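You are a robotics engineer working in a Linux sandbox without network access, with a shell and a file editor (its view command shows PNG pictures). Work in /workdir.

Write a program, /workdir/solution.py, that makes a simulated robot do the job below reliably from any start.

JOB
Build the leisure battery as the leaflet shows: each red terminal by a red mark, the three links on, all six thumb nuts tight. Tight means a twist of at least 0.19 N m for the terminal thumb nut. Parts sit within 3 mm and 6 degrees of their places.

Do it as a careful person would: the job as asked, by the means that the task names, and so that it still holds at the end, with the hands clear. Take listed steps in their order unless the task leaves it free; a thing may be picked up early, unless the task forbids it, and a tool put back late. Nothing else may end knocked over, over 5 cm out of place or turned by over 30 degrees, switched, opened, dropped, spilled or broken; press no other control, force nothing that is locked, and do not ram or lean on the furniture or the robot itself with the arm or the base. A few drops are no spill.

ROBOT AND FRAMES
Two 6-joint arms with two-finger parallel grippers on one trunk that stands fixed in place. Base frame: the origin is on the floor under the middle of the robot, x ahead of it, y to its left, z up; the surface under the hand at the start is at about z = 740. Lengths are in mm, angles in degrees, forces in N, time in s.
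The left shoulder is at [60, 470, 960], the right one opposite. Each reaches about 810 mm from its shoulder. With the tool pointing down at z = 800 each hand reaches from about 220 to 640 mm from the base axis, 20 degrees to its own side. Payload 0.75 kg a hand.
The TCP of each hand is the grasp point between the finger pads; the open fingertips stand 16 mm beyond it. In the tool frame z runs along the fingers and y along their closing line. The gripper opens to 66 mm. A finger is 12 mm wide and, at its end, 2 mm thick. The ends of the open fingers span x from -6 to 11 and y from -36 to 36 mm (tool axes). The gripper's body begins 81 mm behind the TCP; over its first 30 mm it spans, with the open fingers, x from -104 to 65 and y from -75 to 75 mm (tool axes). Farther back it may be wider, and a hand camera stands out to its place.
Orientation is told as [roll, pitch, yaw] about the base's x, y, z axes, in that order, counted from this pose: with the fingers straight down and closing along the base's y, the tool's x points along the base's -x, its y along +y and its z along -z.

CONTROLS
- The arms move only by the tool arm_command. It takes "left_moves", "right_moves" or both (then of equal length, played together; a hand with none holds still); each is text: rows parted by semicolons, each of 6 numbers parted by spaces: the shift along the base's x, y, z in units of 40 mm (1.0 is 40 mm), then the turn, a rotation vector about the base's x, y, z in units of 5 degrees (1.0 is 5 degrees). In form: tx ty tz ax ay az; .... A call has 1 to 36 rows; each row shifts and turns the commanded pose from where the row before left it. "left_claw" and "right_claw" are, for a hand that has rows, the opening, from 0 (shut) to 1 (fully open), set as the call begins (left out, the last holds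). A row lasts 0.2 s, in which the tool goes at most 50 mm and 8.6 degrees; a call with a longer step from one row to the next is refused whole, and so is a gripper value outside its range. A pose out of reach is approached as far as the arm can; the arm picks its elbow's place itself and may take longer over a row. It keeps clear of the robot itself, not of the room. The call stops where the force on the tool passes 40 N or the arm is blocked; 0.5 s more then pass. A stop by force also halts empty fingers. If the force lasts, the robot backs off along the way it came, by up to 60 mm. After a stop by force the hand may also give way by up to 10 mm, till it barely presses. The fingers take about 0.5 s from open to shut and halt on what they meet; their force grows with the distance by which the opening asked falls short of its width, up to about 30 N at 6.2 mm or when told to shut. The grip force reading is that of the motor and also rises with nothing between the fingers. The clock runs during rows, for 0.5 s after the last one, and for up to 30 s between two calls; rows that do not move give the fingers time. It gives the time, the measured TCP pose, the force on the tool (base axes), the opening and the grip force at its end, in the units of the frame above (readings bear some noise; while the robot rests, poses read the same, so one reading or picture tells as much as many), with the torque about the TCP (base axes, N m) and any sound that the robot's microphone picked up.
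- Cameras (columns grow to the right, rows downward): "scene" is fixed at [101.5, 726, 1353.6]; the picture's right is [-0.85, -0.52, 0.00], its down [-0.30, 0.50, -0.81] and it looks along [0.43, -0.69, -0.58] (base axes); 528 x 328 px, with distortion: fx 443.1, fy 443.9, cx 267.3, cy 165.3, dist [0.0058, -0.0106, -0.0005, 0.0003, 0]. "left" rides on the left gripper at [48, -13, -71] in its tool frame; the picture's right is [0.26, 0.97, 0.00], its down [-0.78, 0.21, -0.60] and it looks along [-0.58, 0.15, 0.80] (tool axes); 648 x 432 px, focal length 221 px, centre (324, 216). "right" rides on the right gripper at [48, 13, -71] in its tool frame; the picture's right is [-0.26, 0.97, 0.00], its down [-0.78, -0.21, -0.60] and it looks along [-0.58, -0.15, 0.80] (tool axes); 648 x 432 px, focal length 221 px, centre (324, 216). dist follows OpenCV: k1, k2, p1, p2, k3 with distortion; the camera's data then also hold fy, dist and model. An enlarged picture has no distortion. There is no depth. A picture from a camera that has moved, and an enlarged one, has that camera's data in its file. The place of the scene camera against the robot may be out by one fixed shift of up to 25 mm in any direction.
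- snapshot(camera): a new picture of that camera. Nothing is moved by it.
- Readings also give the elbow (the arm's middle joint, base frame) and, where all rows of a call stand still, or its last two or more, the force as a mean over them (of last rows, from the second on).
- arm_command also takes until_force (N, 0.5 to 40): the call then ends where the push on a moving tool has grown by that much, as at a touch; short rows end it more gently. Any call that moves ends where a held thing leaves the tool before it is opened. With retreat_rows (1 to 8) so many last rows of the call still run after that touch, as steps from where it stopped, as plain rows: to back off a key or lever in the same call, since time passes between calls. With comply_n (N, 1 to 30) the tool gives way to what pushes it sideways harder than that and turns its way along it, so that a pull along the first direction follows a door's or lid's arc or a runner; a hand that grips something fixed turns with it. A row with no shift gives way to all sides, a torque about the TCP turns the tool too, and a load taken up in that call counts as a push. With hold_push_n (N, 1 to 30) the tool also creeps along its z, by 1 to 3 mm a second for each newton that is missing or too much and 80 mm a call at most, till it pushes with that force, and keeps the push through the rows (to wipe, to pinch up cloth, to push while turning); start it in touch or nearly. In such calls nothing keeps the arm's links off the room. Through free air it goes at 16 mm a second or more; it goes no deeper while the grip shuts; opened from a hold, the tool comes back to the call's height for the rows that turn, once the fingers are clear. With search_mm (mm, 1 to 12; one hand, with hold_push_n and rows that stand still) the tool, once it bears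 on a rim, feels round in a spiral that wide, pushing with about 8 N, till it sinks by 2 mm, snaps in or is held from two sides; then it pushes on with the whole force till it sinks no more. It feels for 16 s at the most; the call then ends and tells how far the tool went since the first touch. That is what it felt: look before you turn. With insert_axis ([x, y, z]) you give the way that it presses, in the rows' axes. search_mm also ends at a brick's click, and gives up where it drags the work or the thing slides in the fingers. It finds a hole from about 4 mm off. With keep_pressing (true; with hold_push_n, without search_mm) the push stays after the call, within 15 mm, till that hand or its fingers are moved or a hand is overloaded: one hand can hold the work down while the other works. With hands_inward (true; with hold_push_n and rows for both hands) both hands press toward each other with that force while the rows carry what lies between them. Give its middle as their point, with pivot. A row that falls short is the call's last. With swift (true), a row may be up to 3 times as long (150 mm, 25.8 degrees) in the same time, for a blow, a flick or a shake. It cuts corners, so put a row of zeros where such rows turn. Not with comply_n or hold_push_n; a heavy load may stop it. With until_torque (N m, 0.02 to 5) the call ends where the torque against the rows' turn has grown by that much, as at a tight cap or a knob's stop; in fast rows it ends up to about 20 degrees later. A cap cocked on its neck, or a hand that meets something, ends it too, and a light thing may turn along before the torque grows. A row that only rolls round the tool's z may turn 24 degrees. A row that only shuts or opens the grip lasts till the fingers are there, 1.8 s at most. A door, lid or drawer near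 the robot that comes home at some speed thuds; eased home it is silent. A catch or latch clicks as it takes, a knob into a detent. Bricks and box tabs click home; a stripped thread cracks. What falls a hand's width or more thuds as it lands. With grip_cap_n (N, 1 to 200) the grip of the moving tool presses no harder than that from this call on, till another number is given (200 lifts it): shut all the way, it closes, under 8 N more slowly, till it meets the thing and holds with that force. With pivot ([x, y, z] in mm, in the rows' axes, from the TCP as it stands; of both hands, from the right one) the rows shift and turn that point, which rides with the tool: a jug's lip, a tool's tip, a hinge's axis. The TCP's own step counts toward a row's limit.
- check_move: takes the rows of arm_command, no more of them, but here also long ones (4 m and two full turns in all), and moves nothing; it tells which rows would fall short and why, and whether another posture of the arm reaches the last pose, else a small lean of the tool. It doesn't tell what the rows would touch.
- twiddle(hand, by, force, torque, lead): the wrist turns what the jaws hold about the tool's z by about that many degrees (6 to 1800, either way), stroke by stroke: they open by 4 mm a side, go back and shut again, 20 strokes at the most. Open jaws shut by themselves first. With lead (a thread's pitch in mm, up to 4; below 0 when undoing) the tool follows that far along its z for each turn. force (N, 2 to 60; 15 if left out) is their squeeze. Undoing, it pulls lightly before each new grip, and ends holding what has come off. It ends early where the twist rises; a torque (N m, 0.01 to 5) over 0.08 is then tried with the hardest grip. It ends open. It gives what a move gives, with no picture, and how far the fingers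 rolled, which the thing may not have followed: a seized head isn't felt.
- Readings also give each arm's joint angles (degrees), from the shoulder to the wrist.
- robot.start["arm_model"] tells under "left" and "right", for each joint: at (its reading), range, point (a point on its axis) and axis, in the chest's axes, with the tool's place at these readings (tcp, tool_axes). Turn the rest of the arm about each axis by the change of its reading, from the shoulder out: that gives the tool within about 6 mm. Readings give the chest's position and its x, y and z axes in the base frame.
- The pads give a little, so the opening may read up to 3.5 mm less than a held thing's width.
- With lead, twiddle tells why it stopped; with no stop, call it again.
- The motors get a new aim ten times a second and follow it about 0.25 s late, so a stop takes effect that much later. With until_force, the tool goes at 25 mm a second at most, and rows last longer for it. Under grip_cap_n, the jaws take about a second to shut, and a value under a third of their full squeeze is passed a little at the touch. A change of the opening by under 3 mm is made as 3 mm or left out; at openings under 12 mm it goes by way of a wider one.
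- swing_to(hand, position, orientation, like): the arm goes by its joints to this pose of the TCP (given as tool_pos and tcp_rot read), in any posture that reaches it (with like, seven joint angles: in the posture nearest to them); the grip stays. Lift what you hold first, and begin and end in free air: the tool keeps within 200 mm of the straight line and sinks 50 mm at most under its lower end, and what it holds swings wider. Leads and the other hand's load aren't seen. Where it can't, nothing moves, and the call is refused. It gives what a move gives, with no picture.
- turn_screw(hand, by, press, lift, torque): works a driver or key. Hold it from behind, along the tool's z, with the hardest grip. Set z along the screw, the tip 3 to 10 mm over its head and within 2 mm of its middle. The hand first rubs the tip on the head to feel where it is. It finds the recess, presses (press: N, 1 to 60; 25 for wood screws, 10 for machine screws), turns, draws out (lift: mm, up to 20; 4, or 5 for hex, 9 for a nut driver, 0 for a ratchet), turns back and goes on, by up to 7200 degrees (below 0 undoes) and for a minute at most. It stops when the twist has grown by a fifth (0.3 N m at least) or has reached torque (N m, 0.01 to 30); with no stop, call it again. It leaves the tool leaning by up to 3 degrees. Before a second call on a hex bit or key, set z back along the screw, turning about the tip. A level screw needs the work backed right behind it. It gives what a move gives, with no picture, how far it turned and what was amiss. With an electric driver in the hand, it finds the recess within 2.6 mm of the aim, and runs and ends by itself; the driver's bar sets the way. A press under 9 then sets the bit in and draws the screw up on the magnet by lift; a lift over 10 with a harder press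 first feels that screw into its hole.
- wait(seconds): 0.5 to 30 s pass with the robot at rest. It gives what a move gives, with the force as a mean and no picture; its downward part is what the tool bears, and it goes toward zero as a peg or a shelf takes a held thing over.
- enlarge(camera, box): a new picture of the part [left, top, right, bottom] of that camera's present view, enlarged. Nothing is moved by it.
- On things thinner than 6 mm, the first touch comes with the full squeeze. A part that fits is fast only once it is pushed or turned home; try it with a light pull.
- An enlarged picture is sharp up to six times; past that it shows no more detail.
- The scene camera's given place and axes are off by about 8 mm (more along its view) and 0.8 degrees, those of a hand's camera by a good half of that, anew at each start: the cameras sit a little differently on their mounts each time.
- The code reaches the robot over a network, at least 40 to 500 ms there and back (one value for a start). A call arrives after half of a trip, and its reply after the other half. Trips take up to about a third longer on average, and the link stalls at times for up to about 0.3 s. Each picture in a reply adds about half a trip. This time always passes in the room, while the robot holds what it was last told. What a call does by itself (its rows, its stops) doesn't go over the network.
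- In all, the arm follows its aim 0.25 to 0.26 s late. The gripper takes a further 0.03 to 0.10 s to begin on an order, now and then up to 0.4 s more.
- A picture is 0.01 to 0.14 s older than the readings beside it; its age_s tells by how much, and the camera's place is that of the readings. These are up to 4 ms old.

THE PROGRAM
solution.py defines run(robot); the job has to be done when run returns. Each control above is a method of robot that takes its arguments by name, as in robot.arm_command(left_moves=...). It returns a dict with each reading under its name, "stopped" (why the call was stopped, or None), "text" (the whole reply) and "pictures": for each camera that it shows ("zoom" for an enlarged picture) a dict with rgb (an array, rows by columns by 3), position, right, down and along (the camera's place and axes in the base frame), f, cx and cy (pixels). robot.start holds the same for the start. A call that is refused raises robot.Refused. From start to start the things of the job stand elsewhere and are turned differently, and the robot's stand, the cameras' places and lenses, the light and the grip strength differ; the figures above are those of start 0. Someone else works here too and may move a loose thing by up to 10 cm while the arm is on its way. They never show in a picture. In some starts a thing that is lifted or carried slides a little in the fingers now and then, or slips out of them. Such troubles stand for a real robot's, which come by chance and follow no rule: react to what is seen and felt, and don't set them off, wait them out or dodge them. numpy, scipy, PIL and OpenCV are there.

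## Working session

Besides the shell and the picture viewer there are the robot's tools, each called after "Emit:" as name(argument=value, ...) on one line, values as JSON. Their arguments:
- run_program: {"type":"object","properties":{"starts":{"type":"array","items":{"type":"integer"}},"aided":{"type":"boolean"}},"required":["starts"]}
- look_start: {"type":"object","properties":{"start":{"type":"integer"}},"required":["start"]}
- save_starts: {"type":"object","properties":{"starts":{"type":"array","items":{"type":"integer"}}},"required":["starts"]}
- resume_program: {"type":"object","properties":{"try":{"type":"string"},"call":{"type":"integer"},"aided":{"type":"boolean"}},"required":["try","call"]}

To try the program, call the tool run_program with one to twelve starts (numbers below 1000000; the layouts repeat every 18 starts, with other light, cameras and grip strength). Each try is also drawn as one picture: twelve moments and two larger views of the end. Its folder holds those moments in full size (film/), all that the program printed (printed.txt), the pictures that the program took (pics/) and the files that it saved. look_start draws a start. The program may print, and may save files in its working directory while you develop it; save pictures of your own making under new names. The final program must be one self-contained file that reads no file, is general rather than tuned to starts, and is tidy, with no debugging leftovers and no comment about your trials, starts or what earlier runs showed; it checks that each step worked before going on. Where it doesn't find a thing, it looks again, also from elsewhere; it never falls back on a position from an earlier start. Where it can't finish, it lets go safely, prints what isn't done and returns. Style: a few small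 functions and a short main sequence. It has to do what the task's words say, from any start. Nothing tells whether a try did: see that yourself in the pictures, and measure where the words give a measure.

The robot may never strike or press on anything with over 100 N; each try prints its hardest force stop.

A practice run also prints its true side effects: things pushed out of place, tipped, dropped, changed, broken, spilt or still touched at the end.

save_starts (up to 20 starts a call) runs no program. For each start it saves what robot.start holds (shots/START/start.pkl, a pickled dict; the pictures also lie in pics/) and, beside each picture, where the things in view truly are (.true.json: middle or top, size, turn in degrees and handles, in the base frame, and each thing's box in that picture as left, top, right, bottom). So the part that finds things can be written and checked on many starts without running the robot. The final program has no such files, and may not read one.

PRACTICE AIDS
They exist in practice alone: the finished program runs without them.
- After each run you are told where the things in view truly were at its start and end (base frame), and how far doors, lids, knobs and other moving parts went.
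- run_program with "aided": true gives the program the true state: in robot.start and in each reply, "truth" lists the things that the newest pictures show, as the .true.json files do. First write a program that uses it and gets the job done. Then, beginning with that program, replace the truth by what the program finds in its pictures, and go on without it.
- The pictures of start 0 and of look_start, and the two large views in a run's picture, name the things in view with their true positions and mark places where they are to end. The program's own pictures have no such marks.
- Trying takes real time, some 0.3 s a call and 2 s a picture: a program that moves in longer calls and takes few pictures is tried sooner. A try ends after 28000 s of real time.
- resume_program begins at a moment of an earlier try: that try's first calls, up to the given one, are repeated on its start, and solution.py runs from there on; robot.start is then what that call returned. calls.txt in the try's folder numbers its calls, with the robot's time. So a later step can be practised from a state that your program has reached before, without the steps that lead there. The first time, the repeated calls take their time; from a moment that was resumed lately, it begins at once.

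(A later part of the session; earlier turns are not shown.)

```bash
cd /workdir; ls; wc -l src/*; cat src/a_motion.py src/b_shapes.py
```

```text
dev
pics
runs
shots
solution.py
src
start0
tmp
      0 src/__pycache__
    210 src/a_motion.py
    106 src/b_shapes.py
    297 src/c_vision.py
    149 src/d_bench.py
    151 src/e_hands.py
    131 src/f_plan.py
    193 src/g_build.py
   1237 total
"""Builds the leisure battery: four cells into the case, three links on, six thumb nuts tight."""
from itertools import product

import cv2
import numpy as np
from scipy import ndimage, optimize
from scipy.spatial.transform import Rotation

TABLE = 740.0
UP = np.array([0.0, 0.0, 1.0])


class Trouble(Exception):
    """A step did not work out."""


# ---------------------------------------------------------------- geometry

def turn(vector):
    return cv2.Rodrigues(np.radians(np.asarray(vector, float)))[0]


def turn_of(rotation):
    return Rotation.from_matrix(rotation).as_rotvec(degrees=True)


def frame(position=(0, 0, 0), rotation=np.eye(3)):
    pose = np.eye(4)
    pose[:3, :3], pose[:3, 3] = rotation, position
    return pose


def shift(x=0.0, y=0.0, z=0.0):
    return frame((x, y, z))


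def spin(x=0.0, y=0.0, z=0.0):
    return frame(rotation=turn((x, y, z)))


def upright(x, y, yaw=0.0, z=TABLE):
    return shift(x, y, z) @ spin(z=yaw)


def apply(pose, points):
    return np.asarray(points, float) @ pose[:3, :3].T + pose[:3, 3]


def yaw_of(pose):
    return np.degrees(np.arctan2(pose[1, 0], pose[0, 0]))


def lean_of(pose):
    return np.degrees(np.arccos(np.clip(pose[2, 2], -1, 1)))


def apart(a, b):
    """Level distance between two poses."""
    return float(np.hypot(*(a[:2, 3] - b[:2, 3])))


inv = np.linalg.inv
DOWN = spin(y=180)


# ---------------------------------------------------------------- arms

UPPER_ARM, FOREARM, HAND = np.array([60.0, 0.0, 300.0]), 300.0, 199.7
FRICTION = np.array([0.18, 0.8, 0.38, 0.22, 0.3, 0.22])
STRETCH = 598.0
STILL = np.zeros(6)


def lead(q, slack, weight):
    """How far each joint's aim has to lie off its place: against the arm's weight, a cell's weight and friction."""
    upper, fore, hand = np.cos(np.radians([q[1] - 79, q[1] + q[2], q[1] + q[2] + q[4]]))
    own = [0, 0.9 * upper + 0.5 * fore, 0.3 * fore + 0.6 * hand, 0, 0, 0]
    load = [0, 0.78 * upper + 0.77 * fore + 0.5 * hand, 1.2 * fore + 0.8 * hand, 0, 1.5 * hand, 0]
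    return FRICTION * slack * (1 + weight * np.array([0, 0.15, 0.25, 0, 0, 0])) - own - weight * np.array(load)


class Arm:
    """One arm. Poses are true ones as far as known: bias holds how far the joints lie off their readings."""

    def __init__(self, robot, side):
        self.robot, self.side = robot, side
        self.sign = 1 if side == "left" else -1
        self.shoulder = np.array([60.0, 470.0 * self.sign, 960.0])
        along = np.array([-0.5772, 0.1525 * self.sign, 0.8023])
        right = np.array([0.2555 * self.sign, 0.9668, 0.0])
        self.told_mount = frame((47.5, -13 * self.sign, -70.8), np.c_[right, np.cross(along, right), along])
        self.mount = self.told_mount
        self.usual_bias, self.bias, self.slack = np.zeros((3, 6))
        self.load, self.grip, self.hold, self.weight = None, None, None, 0.0
        self.read(robot.start)

    def read(self, reply):
        rotation = Rotation.from_euler("xyz", reply[self.side + "_tcp_rot"], degrees=True).as_matrix()
        self.joints = self.solve(frame(reply[self.side + "_tool_pos"], rotation) @ DOWN)
        self.gap = reply[self.side + "_finger_gap"]
        self.squeeze, self.twist = reply[self.side + "_gripper_force"], reply[self.side + "_wrist_torque"][2]
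        self.reply = reply

    def forward(self, q):
        upper = turn((0, 0, q[0])) @ turn((0, q[1], 0))
        fore = upper @ turn((0, q[2], 0))
        hand = fore @ turn((q[3], 0, 0)) @ turn((0, q[4], 0)) @ turn((q[5], 0, 0))
        position = self.shoulder + upper @ UPPER_ARM + fore[:, 0] * FOREARM + hand[:, 0] * HAND
        return frame(position, hand @ turn((0, 90, 0)))

    def wrist(self, pose):
        return pose[:3, 3] - pose[:3, 2] * HAND - self.shoulder

    def solve(self, pose, stretch=605.9):
        w, upper = self.wrist(pose), np.linalg.norm(UPPER_ARM)
        span = min(np.linalg.norm(w), stretch)
        rise = np.arctan2(w[2], np.hypot(w[0], w[1]))
        above = np.arccos((upper ** 2 + span ** 2 - FOREARM ** 2) / (2 * upper * span))
        below = np.arccos((FOREARM ** 2 + span ** 2 - upper ** 2) / (2 * FOREARM * span))
        waist, fore = np.degrees([np.arctan2(w[1], w[0]), below - rise])
        shoulder = np.degrees(np.arctan2(UPPER_ARM[2], UPPER_ARM[0]) - rise - above)
        m = (turn((0, 0, waist)) @ turn((0, fore, 0))).T @ pose[:3, :3] @ turn((0, -90, 0))
        hand = [np.arctan2(m[1, 0], -m[2, 0]), np.arccos(np.clip(m[0, 0], -1, 1)), np.arctan2(m[0, 1], m[0, 2])]
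        return np.r_[waist, shoulder, fore - shoulder, np.degrees(hand)]

    @property
    def pose(self):
        return self.forward(self.joints + self.bias)

    @property
    def aim(self):
        return self.forward(self.joints + lead(self.joints, self.slack, self.weight))

    def path(self, first, goal, step):
        """Joint readings along the straight way to the goal, with the wrist turning the way its range allows."""
        last = self.solve(goal, STRETCH) - self.bias
        a, b = self.forward(first)[:3, 3], self.forward(last)[:3, 3]
        change = last - first
        angle = np.hypot(change[0] - change[5], change[1] + change[2] + change[4]) + abs(change[3])
        count = int(np.ceil(max(np.linalg.norm(b - a) / step, angle / 6.5, 1)))
        shares = np.arange(1, count + 1) / count
        return [self.solve(frame(a + (b - a) * s, self.forward(first + change * s)[:3, :3]), 601) for s in shares]

    def rows(self, goals, step, weight=None):
        """Rows that go straight from goal to goal, leading each joint by its sag and friction."""
        rows, before = [], self.joints
        told = self.aim
        self.weight = self.weight if weight is None else weight
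        for goal in goals:
            for joints in self.path(before, goal, step):
                self.slack = np.clip(self.slack + (joints - before) / 0.1, -1, 1)
                pose = self.forward(joints + lead(joints, self.slack, self.weight))
                row = np.r_[(pose[:3, 3] - told[:3, 3]) / 40, turn_of(pose[:3, :3] @ told[:3, :3].T) / 5]
                parts = int(np.ceil(max(np.linalg.norm(row[:3]) / 1.24, np.linalg.norm(row[3:]) / 1.7,
                                        abs(joints - before)[2] / (2.5 if self.weight else 6), 1e-9)))
                rows += [row / parts] * parts
                told, before = pose, joints
        return rows

    def play(self, rows, claw=None, **options):
        """Plays the rows and lets the hand come to rest. Tells why it was stopped, if it was."""
        if claw is not None:
            options[self.side + "_claw"] = float(np.clip(claw / 66, 0, 1))
        rows = [*rows, STILL]
        for k in range(0, len(rows), 36):
            options[self.side + "_moves"] = ";".join(" ".join("%.5f" % v for v in row) for row in rows[k:k + 36])
            self.read(self.robot.arm_command(**options))
            if self.reply["stopped"]: DBG("STOP", self.side, self.pose[:3, 3], self.reply["stopped"][:90])  #DBG
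            if self.load and self.gap < self.grip.width / 2:
                name, self.load, self.weight = self.load.shape.name, None, 0.0
                raise Trouble("the %s slipped out of the fingers" % name)
            if self.reply["stopped"]:
                return self.reply["stopped"]
        return None

    def move(self, *goals, step=35.0, weight=None, claw=None):
        return self.play(self.rows(goals, step, weight), claw)

    def roll(self, to, rate=24.0, first=(), **options):
        """Turns the wrist alone to that angle, by rate degrees a row, after the first rows."""
        angle = to - self.joints[5]
        count = int(abs(angle) // rate) + 1
        self.slack[5] = np.sign(angle)
        row = np.r_[0, 0, 0, self.aim[:3, 2] * angle / count / 5]
        return self.play([*first] + [row] * count, swift=True, **options)

    def reach(self, goal, within=1.0, point=(0, 0, 0), tries=5, **options):
        """Moves to the goal and corrects until the point (tool frame) lies within so many mm of its place."""
        for _ in range(tries):
            stopped = self.move(goal, **options)
            error = inv(goal) @ self.pose
            miss = (apply(error, point) - point) * (1, 1, 0.4)
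            DBG("reach", self.side, apply(error, point) - point, turn_of(error[:3, :3]), self.joints + self.bias - self.solve(goal))  #DBG
            if stopped or max(np.linalg.norm(miss), np.linalg.norm(turn_of(error[:3, :3])) * 0.8) < within:
                break
        return stopped

    def grasp(self, width):
        """Sets the fingers to that width in mm while the hand stands still."""
        return self.play([STILL], width)

    def span(self, pose):
        """How far the arm is stretched with the tool at that pose; infinite where its joints can't go there."""
        w, q = self.wrist(pose), self.solve(pose)
        allowed = np.hypot(w[0], w[1]) > 170 and abs(q[5] - self.bias[5]) < 167 and abs(q[3]) < 100 and 12 < q[4] < 120
        return np.linalg.norm(w) if allowed else np.inf

    def distance(self, points):
        """Level distance from the shoulder."""
        return np.linalg.norm(np.asarray(points)[..., :2] - self.shoulder[:2], axis=-1)


# ---------------------------------------------------------------- shapes of the parts

TINTS = {"light": (1 / 3, 1 / 3, 1 / 3), "red": (0.8, -1.2, 0.4), "blue": (-1, 0, 1), "green": (-0.5, 1, -0.5),
         "yellow": (0.2, 0.8, -1), "white": (0, 0, 1), "any": (0, 0, 0)}
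TINTS.update({"not " + name: tuple(-v for v in weights) for name, weights in list(TINTS.items())})
BAY_X = (-87.0, -41.0, 5.0, 51.0)
RIM, FLOOR, STUD_Y, WASHER, STUD_TOP = 44.0, 7.0, 28.0, 91.0, 105.0


def line(a, b, inward, tint, count, skyline=False):
    """Edge samples as rows: point, direction, inward normal, what the inside has more of, skyline-only flag."""
    a, b = np.array(a, float), np.array(b, float)
    along = (b - a) / np.linalg.norm(b - a)
    return [np.r_[a + (b - a) * s, along, inward, TINTS[tint], skyline] for s in (np.arange(count) + 1) / (count + 1)]


def oblong(x, y, z, size, tint, counts, skyline=False):
    w, l = size[0] / 2, size[1] / 2
    return [row for s in (-1, 1) for row in
            line((x - w, y + s * l, z), (x + w, y + s * l, z), (0, -s, 0), tint, counts[0], skyline)
            + line((x + s * w, y - l, z), (x + s * w, y + l, z), (-s, 0, 0), tint, counts[1], skyline)]


def circle(x, y, z, radius, tint, count, skyline=False):
    angles = np.arange(count) * 2 * np.pi / count
    return [np.r_[x + radius * c, y + radius * s, z, -s, c, 0, -c, -s, 0, TINTS[tint], skyline]
            for c, s in zip(np.cos(angles), np.sin(angles))]


def block(x, y, size, low, high):
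    return [x - size[0] / 2, y - size[1] / 2, low], [x + size[0] / 2, y + size[1] / 2, high]


class Shape:
    """Edges to fit, blocks that fill it, and a patch to spot it by: place, tint, radius, least rough score."""

    def __init__(self, name, edges, blocks=(), key=None, turns=360):
        self.name, self.kind, self.key, self.turns = name, name.split()[-1], key, turns
        self.edges, self.blocks = np.array(edges), np.array(blocks, float).reshape(-1, 2, 3)
        self.middle = self.edges[:, :3].mean(0) * UP
        self.heavy = self.kind in ("case", "cell")


def case_shape():
    edges = oblong(0, 0, RIM, (228, 118), "blue", (18, 9), True) + oblong(95, 0, RIM + 3, (28, 90), "green", (4, 12))
    for bay, x in enumerate(BAY_X):
        red = STUD_SIDE[bay]
        edges += oblong(x, 0, RIM, (41.2, 91.2), "not light", (4, 8))
        edges += oblong(x, 52.5 * red, RIM, (26, 9), "red", (5, 2))
        edges += oblong(x, -52.5 * red, RIM, (26, 9), "not light", (3, 1))
    blocks = [block(0, 0, (228, 118), 0, RIM), block(95, 0, (14, 50), RIM, 49.5)]
    return Shape("case", edges, blocks, ((95, 0, RIM + 3), "green", 30, 0.025))


def cell_shape(name, cap):
    """A cell with its red terminal at +y; cap is the side (+1, -1 or 0) whose terminal is capped."""
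    edges = oblong(0, 0, 77, (39.9, 90.1), "blue", (7, 16), True) + circle(0, 0, 95.5, 8.1, "light", 24, True)
    blocks = [block(0, 0, (40, 90), 0, 77), block(0, 0, (15, 15), 0, 95.5)]
    for side, tint in ((1, "red"), (-1, "not white")):
        y = STUD_Y * side
        edges += circle(0, y, 82.5, 14.1, tint, 32)
        edges += circle(0, y, 98.5, 11, tint, 20, True) if side == cap else circle(0, y, 84, 8.1, "white", 24)
        blocks += [block(0, y, (20, 20), 0, 98.5) if side == cap else block(0, y, (6, 6), 0, 98)]
    return Shape(name, edges, blocks, ((0, STUD_Y, 95 if cap == 1 else 82.5), "red", 14, 0.08))


def link_shape():
    edges = oblong(0, 0, 2.3, (65.5, 17.6), "any", (18, 5), True) + oblong(0, 0, 0, (66, 18), "any", (18, 5))
    edges += oblong(0, 0, 11.5, (15.8, 17.7), "yellow", (6, 6), True)
    edges += circle(-23, 0, 2.3, -4.15, "any", 20, True) + circle(23, 0, 2.3, -4.15, "any", 20, True)
    return Shape("link", edges, [block(0, 0, (66, 18), 0, 2.3), block(0, 0, (17, 19), 0, 11.5)],
                 ((0, 0, 12), "yellow", 9, 0.06), 180)


def nut_shape():
    edges = circle(0, 0, 22, 12.55, "any", 40) + circle(0, 0, 22, 3.17, "not light", 20)
    return Shape("nut", edges, [block(0, 0, (24, 24), 0, 22)], ((0, 0, 22), "not light", 3.2, 0.085), 1)


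def joined(parts, bare=()):
    """One shape of several, given as (shape, pose); those in bare only hide what lies behind them."""
    edges = [np.c_[apply(pose, s.edges[:, :3]), s.edges[:, 3:6] @ pose[:3, :3].T, s.edges[:, 6:9] @ pose[:3, :3].T,
                   s.edges[:, 9:]] for s, pose in parts]
    blocks = [np.sort(apply(pose, s.blocks), axis=1) for s, pose in [*parts, *bare]]
    return Shape(parts[0][0].name, np.vstack(edges), np.vstack(blocks), parts[0][0].key)


def finger_shape(gap):
    edges = []
    for s in (1, -1):
        y = gap / 2 - 0.06
        near, outer, far = (8.5, s * y, 16), (8.5, s * (y + 1.64), 16), (-1.45, s * y, 16)
        edges += line(near, far, (0, 0.7 * s, -0.7), "not light", 6) + line(near, outer, -UP, "not light", 1)
        edges += line(outer, (13.65, s * (y + 13.22), -10), (-1, 0, 0), "not light", 14)
        edges += line(far, (-10.6, s * (y + 2.49), -10), (0, s, 0), "not light", 14)
    return Shape("fingers", edges)


STUD_SIDE = (1, -1, 1, -1)
CASE, LINK, NUT = case_shape(), link_shape(), nut_shape()
MINUS_CELL, LINK_CELL, PLUS_CELL = cell_shape("minus cell", -1), cell_shape("link cell", 0), cell_shape("plus cell", 1)
CELLS = (MINUS_CELL, LINK_CELL, PLUS_CELL)
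FINGER = np.array([(9.5, -0.7, 17), (9.5, 3, 17), (-2.5, -0.7, 17), (-2.5, 3, 17), (15, 14, -10), (-12, 2, -10),
                   (23, 38, -52), (23, 5, -52), (-32, 5, -60), (-32, 45, -60)])wc: src/__pycache__: Is a directory
```

```bash
cd /workdir; cat src/c_vision.py src/d_bench.py
```

```text
# ---------------------------------------------------------------- seeing

class View:
    """A picture of a hand camera, with the joint readings at which it was taken."""

    def __init__(self, arm, picture):
        self.arm, self.gap = arm, arm.gap
        self.rgb = cv2.GaussianBlur(np.asarray(picture["rgb"], np.float32) / 255, (0, 0), 0.7)
        self.f, self.centre = picture["f"], np.array([picture["cx"], picture["cy"]]) - 0.5
        axes = np.array([picture["right"], picture["down"], picture["along"]]).T
        camera = frame(picture["position"], Rotation.from_matrix(axes).as_matrix())
        self.joints = arm.solve(camera @ inv(arm.told_mount))
        self.refresh()

    def follow(self, bias):
        self.tool = self.arm.forward(self.joints + bias)
        self.camera = self.tool @ self.arm.mount
        self.to_camera = inv(self.camera)

    def refresh(self):
        """Takes in the arm's present camera mount and joint bias, and marks what the fingers leave clear."""
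        self.follow(self.arm.bias)
        self.clear = np.zeros(self.rgb.shape[:2], np.uint8)
        self.clear[3:-3, 3:-3] = 1
        for s in (1, -1):
            corners = self.pixels(apply(self.tool, (FINGER + (0, self.gap / 2, 0)) * (1, s, 1)))
            cv2.fillConvexPoly(self.clear, cv2.convexHull(np.round(corners).astype(np.int32)), 0)

    def pixels(self, points):
        p = apply(self.to_camera, points)
        return p[..., :2] / np.maximum(p[..., 2:], 1.0) * self.f + self.centre

    def sample(self, image, pixels):
        flat = np.clip(pixels, -5, 5000).reshape(-1, pixels.shape[-2], 2).astype(np.float32)
        values = cv2.remap(image, flat, None, cv2.INTER_LINEAR)
        return values.reshape(pixels.shape[:-1] + image.shape[2:])

    def hidden(self, points, things):
        """Which points lie behind the blocks of the things, given as (shape, pose)."""
        hit = np.zeros(len(points), bool)
        for shape, pose in things:
            start, eye = apply(inv(pose), points)[:, None], apply(inv(pose), self.camera[:3, 3])
            a = (shape.blocks[:, 0] + 0.05 - start) / (eye - start + 1e-9)
            b = (shape.blocks[:, 1] - 0.05 - start) / (eye - start + 1e-9)
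            enter, leave = np.minimum(a, b).max(2), np.maximum(a, b).min(2)
            hit |= ((leave > np.maximum(enter, 0)) & (enter < 1)).any(1)
        return hit

    def visible(self, shape, pose, others=()):
        points, inward = apply(pose, shape.edges[:, :3]), shape.edges[:, 6:9] @ pose[:3, :3].T
        rays = self.camera[:3, 3] - points
        far_side = (rays * inward).sum(1) > 0.02 * np.linalg.norm(rays, axis=1)
        seen = (self.sample(self.clear, self.pixels(points)) > 0) & (far_side | (shape.edges[:, 12] == 0))
        return seen & ~self.hidden(points, [(shape, pose), *others]) & (rays @ pose[:3, 2] > 0)

    def from_above(self, image, height, corner, size, grain=1.0):
        """The picture laid out on a level plane: rows run along x, columns along y."""
        plane = np.array([[0, grain, corner[0]], [grain, 0, corner[1]], [0, 0, height], [0, 0, 1]])
        lens = np.array([[self.f, 0, self.centre[0]], [0, self.f, self.centre[1]], [0, 0, 1]])
        warp = lens @ self.to_camera[:3] @ plane
        laid = cv2.warpPerspective(image, warp, size[::-1], flags=cv2.INTER_LINEAR | cv2.WARP_INVERSE_MAP)
        rows, columns = np.ogrid[:size[0], :size[1]]
        laid[warp[2, 0] * columns + warp[2, 1] * rows + warp[2, 2] < 10] = 0
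        return laid


def contrast(change, tints):
    """How strongly a colour change across each edge agrees with what the edge should show."""
    return np.where(tints.any(-1), (change * tints).sum(-1), np.linalg.norm(change, axis=-1) * 0.6)


def seek_edges(view, edges, pose, reach):
    """Looks across each edge, reach mm either way. Gives found pixels, normals, offsets and strengths."""
    at, ahead, inside = (view.pixels(apply(pose, edges[:, :3] + d))
                         for d in (0, 0.1 * edges[:, 3:6], 0.1 * edges[:, 6:9]))
    normal = (ahead - at)[:, ::-1] * (1, -1)
    normal /= np.linalg.norm(normal, axis=1, keepdims=True) + 1e-9
    scale = ((inside - at) * normal).sum(1) * 10
    normal *= np.sign(scale)[:, None]
    step = np.maximum(0.5, reach * abs(scale) / 5)
    ticks = np.arange(-8, 9)
    colours = view.sample(view.rgb, at[:, None] + (normal * step[:, None])[:, None] * ticks[:, None])
    strength = contrast(colours[:, 4:] + colours[:, 3:-1] - colours[:, 1:-3] - colours[:, :-4], edges[:, None, 9:12]) / 2
    best = np.argmax((strength * np.exp(-0.5 * (ticks[2:-2] / 5) ** 2))[:, 1:-1], axis=1) + 1
    a, b, c = (strength[np.arange(len(best)), best + k] for k in (-1, 0, 1))
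    offset = (best - 6 + np.clip(0.5 * (a - c) / np.minimum(a - 2 * b + c, -1e-9), -1, 1)) * step
    return at + normal * offset[:, None], normal, offset / step, b


def settle(view, edges, pose, reach, prior):
    """Moves the pose so that the edges lie on those in the picture; prior gives further residuals and slopes."""
    found, normal, _, strength = seek_edges(view, edges, pose, reach)
    for _ in range(4):
        points = apply(pose, edges[:, :3])
        p = apply(view.to_camera, points)
        miss = ((view.pixels(points) - found) * normal).sum(1)
        push = np.c_[normal, -(normal * p[:, :2]).sum(1) / p[:, 2]] * view.f / p[:, 2:] @ view.to_camera[:3, :3]
        slopes = np.c_[push, np.radians(np.cross(points - pose[:3, 3], push))]
        spread = np.maximum(0.4, reach * view.f / p[:, 2] / 3)
        weight = (strength > 0.02) / (1 + (miss / spread) ** 2) / (2 * spread) ** 2
        extra, extra_slopes = prior(pose)
        matrix = slopes.T * weight @ slopes + extra_slopes.T @ extra_slopes + 1e-3 * np.eye(6)
        change = -np.linalg.solve(matrix, slopes.T @ (weight * miss) + extra_slopes.T @ extra)
        pose = frame(pose[:3, 3] + change[:3], turn(change[3:]) @ pose[:3, :3])
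    return pose


def standing(view, guess, lean=2.5, height=8.0):
    """Prior: the thing stands on the same plane as the guess, within what the arm's bias may be off."""
    wrist, axis = apply(view.tool, (0, 0, -HAND)), guess[:3, 2]

    def prior(pose):
        up, lever = pose[:3, 2], wrist - pose[:3, 3]
        tip = np.degrees(np.cross(axis, up))
        slopes = np.zeros((5, 6))
        slopes[:3, 3:] = (np.eye(3) - np.outer(axis, axis)) / lean
        slopes[3] = np.r_[-up, np.radians(np.cross(up, lever))] / height
        slopes[4, 3:] = axis / 15
        rise, yaw = up @ lever - axis @ (wrist - guess[:3, 3]), yaw_of(inv(guess) @ pose)
        return np.r_[tip / lean, rise / height, yaw / 15], slopes
    return prior


def match(view, shape, pose, others=()):
    """The share of the edges in view that the picture bears out, and how many are in view."""
    edges = shape.edges[view.visible(shape, pose, others)]
    if len(edges) < 12:
        return 0.0, len(edges)
    _, _, offset, strength = seek_edges(view, edges, pose, 1.0)
    return float(np.mean((abs(offset) < 1.8) & (strength > 0.03))), len(edges)


def fit(view, shape, pose, prior, reaches=(4, 2.5, 1.5, 0.8), others=()):
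    for reach in reaches:
        edges = shape.edges[view.visible(shape, pose, others)]
        if len(edges) < 12:
            break
        pose = settle(view, edges, pose, reach, prior)
    return pose


def rough_scores(view, edges, poses, width):
    """For many poses at once: how well the colours on both sides of the edges agree with the shape."""
    sides = [view.pixels(np.einsum("nij,kj->nki", poses[:, :3, :3], edges[:, :3] + s * width * edges[:, 6:9])
                         + poses[:, None, :3, 3]) for s in (1, -1)]
    seen = (view.sample(view.clear, sides[0]) > 0) & (view.sample(view.clear, sides[1]) > 0)
    agreement = contrast(view.sample(view.rgb, sides[0]) - view.sample(view.rgb, sides[1]), edges[:, 9:12])
    return (np.clip(agreement, -0.1, 0.25) * seen).sum(1) / (seen.sum(1) + 0.2 * len(edges))


def seeds(view, shape, middle, radius):
    """Places near the middle where the key patch of the shape seems to be, the likeliest first."""
    (_, _, height), tint, size, least = shape.key
    grain = size / 4
    corner = np.asarray(middle) - radius - 4 * size
    cells = (int(2 * (radius + 4 * size) / grain),) * 2
    laid = view.from_above(view.rgb @ np.float32(TINTS[tint]), TABLE + height, corner, cells, grain)
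    seen = view.from_above(view.clear, TABLE + height, corner, cells, grain).astype(np.float32)
    inner, outer = (cv2.GaussianBlur(laid * seen, (0, 0), s) / (cv2.GaussianBlur(seen, (0, 0), s) + 1e-3)
                    for s in (2.5, 6))
    response = (inner - outer) * seen
    peaks = np.argwhere((response == cv2.dilate(response, np.ones((9, 9)))) & (response > least * 0.4))
    places = [corner + p * grain for p in sorted(peaks, key=lambda p: -response[tuple(p)])]
    return [p for p in places if np.linalg.norm(p - middle) < radius][:30]


class Sighting:
    """A shape fitted in a view."""

    def __init__(self, view, shape, pose, others=()):
        self.view, self.shape, self.in_camera = view, shape, view.to_camera @ pose
        self.share, self.count = match(view, shape, pose, others)
        self.score = (self.share - 0.72) * self.count
        self.sure = self.share > 0.75 and self.count > 0.4 * len(shape.edges)

    @property
    def pose(self):
        return self.view.camera @ self.in_camera

    @property
    def footing(self):
        """Where it stands on the table, going by its bearing alone."""
        eye, top = self.view.camera[:3, 3], apply(self.pose, self.shape.middle)
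        x, y, _ = eye + (top - eye) * (TABLE + self.shape.middle[2] - eye[2]) / (top[2] - eye[2])
        return upright(x, y, yaw_of(self.pose))


def spot(view, shape, middle, radius, others=(), lean=2.5):
    """The things of that shape that stand on the table near the middle, the surest first."""
    key, _, size, least = shape.key
    width, found = float(np.clip(size / 5, 1.5, 4)), []
    nudges = np.array([(0, 0), (1, 1), (1, -1), (-1, 1), (-1, -1)]) * width * 0.8
    tries = np.array([shift(*n) @ spin(z=yaw) @ shift(-key[0], -key[1])
                      for yaw in range(0, shape.turns, 5) for n in nudges])
    for seed in seeds(view, shape, middle, radius + np.hypot(*key[:2])):
        poses = upright(*seed) @ tries
        scores = rough_scores(view, shape.edges[::3], poses, width)
        if scores.max() > least:
            guess = poses[np.argmax(scores)]
            reaches = np.array([2.5, 1.6, 1, 0.6, 0.4]) * width
            found.append(Sighting(view, shape, fit(view, shape, guess, standing(view, guess, lean), reaches, others), others))
    return sorted((s for s in found if s.sure), key=lambda s: -s.score)


def track(view, shape, guess, others=(), lean=2.5, height=8.0):
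    """Fits the shape near where it should be, and from a ring of places around that if it is not there."""
    prior, best = standing(view, guess, lean, height), None
    size = min(np.ptp(shape.edges[:, 0]) / 8, 8.0)
    for x, y in ((0, 0), (1, 0), (-1, 0), (0, 1), (0, -1), (1, 1), (-1, -1), (1, -1), (-1, 1)):
        pose = fit(view, shape, shift(x * size, y * size) @ guess, prior, (size, 0.6 * size, 2, 1.2, 0.7), others)
        found = Sighting(view, shape, pose, others)
        best = found if best is None or found.score > best.score else best
        if best.share > 0.82:
            break
    return best


def calibrate(arm, views):
    """Finds where the camera sits on the hand from the outline of the fingertips in pictures of one framing."""
    view = views[0]
    kept, view.rgb = view.rgb, np.max([v.rgb for v in views], axis=0)
    view.clear[:] = 1
    edges, start = finger_shape(view.gap).edges, view.tool
    offsets = np.mgrid[-13:14:1.3, -10:11:1.3, -18:19:2.5].reshape(3, -1).T
    poses = np.array([view.camera @ frame(d) @ inv(arm.mount) for d in offsets])
    pose = poses[np.argmax(rough_scores(view, edges, poses, 0.9))]

    def prior(guess):
        return turn_of(guess[:3, :3] @ start[:3, :3].T) / 0.4, np.c_[np.zeros((3, 3)), np.eye(3) / 0.4]
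    for reach in (1.5, 1.0, 0.6, 0.4):
        pose = settle(view, edges, pose, reach, prior)
    if np.mean(abs(seek_edges(view, edges, pose, 0.5)[2]) < 2) < 0.8:
        raise Trouble("the %s camera does not see its fingertips" % arm.side)
    arm.mount, view.rgb = inv(pose) @ view.camera, kept


def look(arm, points=None):
    """Takes a picture with the arm's camera, enlarged to frame the points if any are given."""
    if points is None:
        return View(arm, arm.robot.snapshot(camera=arm.side)["pictures"][arm.side])
    p = apply(inv(arm.pose @ arm.mount), points)
    pixels = np.clip(p[:, :2] / np.maximum(p[:, 2:], 1) * 221 + (324, 216), 0, (648, 432))
    low, high = pixels.min(0), pixels.max(0)
    half = np.array([3, 2]) * int(np.clip(np.ceil(max((high - low) / (6, 4))), 27, 108))
    middle = np.clip(np.round((low + high) / 2), half, (648, 432) - half).astype(int)
    box = [int(v) for v in (*(middle - half), *(middle + half))]
    return View(arm, arm.robot.enlarge(camera=arm.side, box=box)["pictures"]["zoom"])


def group(sightings, radius):
    """Sorts sightings into those of one and the same thing, the surest first, one to a view."""
    groups = []
    for s in sorted(sightings, key=lambda s: -s.score):
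        at = s.footing
        near = [g for g in groups if g[0][0].shape.kind == s.shape.kind
                and (apart(g[0][1], at) < radius or s.shape.kind == "case")]
        if not near:
            groups.append([(s, at)])
            continue
        nearest = min(near, key=lambda g: apart(g[0][1], at))
        if all(other.view is not s.view for other, _ in nearest):
            nearest.append((s, at))
    return [[s for s, _ in g] for g in groups]


def tune(arms, views, groups):
    """Finds the joint biases with which the things stand level on the table, and in one place from all views."""
    def misses(biases):
        for arm, bias in zip(arms, biases.reshape(-1, 6)):
            arm.bias = arm.usual_bias = bias
        for view in views:
            view.follow(view.arm.bias)
        out = [biases / np.tile([1, 1, 1.5, 2.5, 2.5, 3], len(arms))]
        for sightings in groups:
            places = np.array([s.footing[:2, 3] for s in sightings])
            out.append((places - places.mean(0)).ravel() / 2.5)
            for s in sightings:
                pose, grain = s.pose, s.in_camera[2, 3] / s.view.f
                doubt = grain * {"case": 1, "cell": 3}.get(s.shape.kind, 12)
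                out.append(np.r_[np.degrees(pose[:2, 2]) / (0.4 * doubt), (pose[2, 3] - TABLE) / (2 * doubt)])
        return np.concatenate(out)
    misses(optimize.least_squares(misses, np.concatenate([a.bias for a in arms]), loss="cauchy", max_nfev=15).x)


def level(sighting, height=TABLE):
    """Corrects the arm's joint bias so that the thing seen stands upright at that height."""
    view, doubt = sighting.view, np.diag([0, 0.4, 0.6, 1, 1, 0])

    def miss(bias):
        view.follow(bias)
        return np.r_[sighting.pose[:2, 2] * 500, sighting.pose[2, 3] - height]
    bias = view.arm.usual_bias
    slopes = np.array([miss(bias + row * 0.1) - miss(bias) for row in doubt]).T * 10
    view.arm.bias = bias - doubt @ np.linalg.pinv(slopes) @ miss(bias)
    view.follow(view.arm.bias)


# ---------------------------------------------------------------- what is on the table

GRID, CORNER, CELLS_ACROSS = 4.0, np.array([60.0, -720.0]), (200, 380)
WANTED = {CASE: 1, MINUS_CELL: 1, LINK_CELL: 2, PLUS_CELL: 1, LINK: 3, NUT: 6}
LOOKOUTS = (((250, 370, 1060, 0, 3), (250, 130, 1060, 0, 3), (410, 130, 1040, 0, -8), (470, 350, 1060, 0, -8)),
            ((330, 480, 1040, 0, 0), (300, 250, 1000, 150, 0), (260, 60, 1000, 0, 8), (400, 70, 1000, -35, -10),
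             (480, 220, 1000, -30, -10), (540, 420, 1020, 0, -10)))


class Thing:
    """A thing of the job; home is where it was last taken from, seat its pose in the case once it is there."""

    def __init__(self, shape, pose):
        self.shape, self.pose, self.home, self.seat = shape, pose, pose, None

    def corners(self, margin=0.0):
        low, high = self.shape.blocks[:, 0].min(0) - margin, self.shape.blocks[:, 1].max(0) + margin
        return apply(self.pose, list(product(*zip(low, high))))


def grid_index(points):
    index = np.round((np.asarray(points)[..., :2] - CORNER) / GRID).astype(int)
    return tuple(np.moveaxis(np.clip(index, 0, np.array(CELLS_ACROSS) - 1), -1, 0))


def fill(image, corners, value):
    return cv2.fillConvexPoly(image, cv2.convexHull(np.round(corners).astype(np.int32)), value)


def covered(points):
    """The part of the map that lies within the outline round the points."""
    return fill(np.zeros(CELLS_ACROSS, np.uint8), (points[:, 1::-1] - CORNER[::-1]) / GRID, 1) > 0


def wood(view):
    red, green, blue = np.moveaxis(view.rgb, -1, 0) + 1e-3
    return (red > 0.3) & (green > 0.66 * red) & (green < 1.03 * red) & (blue > 0.3 * red) & (blue < 0.84 * red)


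class Bench:
    """The arms, the things of the job, where the table is bare, and the part of it that is safe to use."""

    def __init__(self, robot):
        self.arms = self.left, self.right = Arm(robot, "left"), Arm(robot, "right")
        self.things, self.case, self.surveys = [], None, 0
        self.bare, self.usable = np.zeros((2, *CELLS_ACROSS), bool)

    def loose(self, kind=None):
        return [t for t in self.things if t.seat is None and kind in (None, t.shape.kind)]

    def seated(self):
        return [t for t in self.things if t.seat is not None]

    def battery(self, without=None):
        """The case with all that sits in it, as one shape."""
        parts = [(t.shape, t.seat) for t in self.seated() if t is not without]
        return joined([(CASE, np.eye(4))] + [p for p in parts if p[0].heavy], [p for p in parts if not p[0].heavy])

    def note(self, thing, pose):
        thing.pose = pose
        for part in self.seated():
            part.pose = self.case.pose @ part.seat

    def park(self, arm, claw=None):
        if arm.pose[2, 3] < 950:
            arm.move(shift(z=960 - arm.pose[2, 3]) @ arm.pose, step=45)
        arm.move(upright(300, 420 * arm.sign, 0, 1070) @ DOWN, step=45, claw=claw)

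    def look_round(self, arm, lookouts):
        """Takes a wide and an enlarged picture from each lookout, which lie a little elsewhere at each survey."""
        wide, near = [], []
        aside = shift(15 * np.sin(2 * self.surveys), 25 * np.sin(3.9 * self.surveys))
        for x, y, z, yaw, pitch in lookouts:
            arm.move(aside @ upright(x, y * arm.sign, yaw * arm.sign, z) @ spin(y=pitch) @ DOWN, step=45)
            wide.append(look(arm))
            near.append(look(arm, apply(arm.pose @ arm.mount, [(-160, -215, 221), (160, 0, 221)])))
        self.park(arm)
        if arm.mount is arm.told_mount:
            calibrate(arm, wide)
        for view in wide + near:
            view.refresh()
        return wide + near

    def survey(self):
        """Looks the table over with both hands, from further places if something is missing."""
        views, sightings, shapes = [], [], (self.battery(), *CELLS, LINK, NUT)
        for arm in self.arms:
            arm.bias = arm.usual_bias
            self.park(arm, 66)
        for lookouts in LOOKOUTS:
            for view in self.look_round(self.left, lookouts) + self.look_round(self.right, lookouts):
                views.append(view)
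                sightings += [s for shape in shapes for s in spot(view, shape, (420, view.camera[1, 3]), 380)]
            for radius in () if self.case else (45, 25, 15):
                tune(self.arms, views, group(sightings, radius))
            things = self.identify(group(sightings, 15))
            if len(things) == sum(WANTED.values()):
                break
        self.surveys += 1
        if not things:
            raise Trouble("the case is not to be seen")
        self.things, self.case = things, things[0]
        self.note(self.case, self.case.pose)
        self.map_table(views)
        DBG("survey", self.surveys, len(views), *["%s %.0f %.0f %.0f;" % (t.shape.name, *t.pose[:2, 3], yaw_of(t.pose)) for t in self.loose()], self.left.bias, self.right.bias, bench=self)  #DBG

    def identify(self, groups):
        """The case, what is known to sit in it, and the loose things that stand outside it."""
        groups = sorted(groups, key=lambda g: (g[0].shape.kind != "case", -sum(s.score for s in g)))
        if not groups or groups[0][0].shape.kind != "case":
            return []
        things = [Thing(CASE, groups[0][0].footing), *self.seated()]
        taken = covered(things[0].corners())
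        for best, *_ in groups[1:]:
            standing_free = abs(best.pose[2, 3] - TABLE) < 30 and not taken[grid_index(best.footing[:2, 3])]
            if sum(t.shape is best.shape for t in things) < WANTED[best.shape] and best.share > 0.8 and standing_free:
                things.append(Thing(best.shape, best.footing))
        return things

    def map_table(self, views):
        """Bare is the wood that joins up with the places of the things; usable is what of it lies among them."""
        seen, bare = np.zeros((2, *CELLS_ACROSS), np.float32)
        for view in views:
            clear = view.clear.copy()
            for thing in self.things:
                fill(clear, view.pixels(thing.corners(5)), 0)
            seen += view.from_above(clear, TABLE, CORNER, CELLS_ACROSS, GRID)
            bare += view.from_above(clear * wood(view), TABLE, CORNER, CELLS_ACROSS, GRID)
        distance, nearest = ndimage.distance_transform_edt(seen == 0, return_indices=True)
        places = np.any([covered(t.corners(12)) for t in self.things], axis=0)
        bare = ndimage.binary_closing((bare > 0.55 * seen)[tuple(nearest)] & (distance < 45 / GRID) | places)
        corners = np.vstack([t.corners() for t in self.things])
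        among = self.usable | covered(np.array(list(product(*zip(corners.min(0) - 30, corners.max(0) + 30)))))
        bare |= among & ndimage.binary_closing(bare, iterations=3)
        self.bare = ndimage.binary_propagation(places, mask=ndimage.binary_opening(bare, iterations=3) | places)
        self.usable = among & self.bare

    def terrain(self, without=(), margin=5.0):
        """How high things stand over the table, and which thing that is (-1: none of the job).
        What is not bare table may rise as steeply as the leaflet."""
        inside = ndimage.distance_transform_edt(~self.bare) * GRID
        heights, owners = np.where(self.bare, -20, np.minimum(20 + 1.75 * inside, 270)), np.full(CELLS_ACROSS, -1)
        for number, thing in enumerate(self.things):
            top = thing.corners()[:, 2].max() - TABLE
            place = covered(thing.corners(margin)) & (heights < top) & (thing not in without)
            heights[place], owners[place] = top, number
        return heights, owners
```

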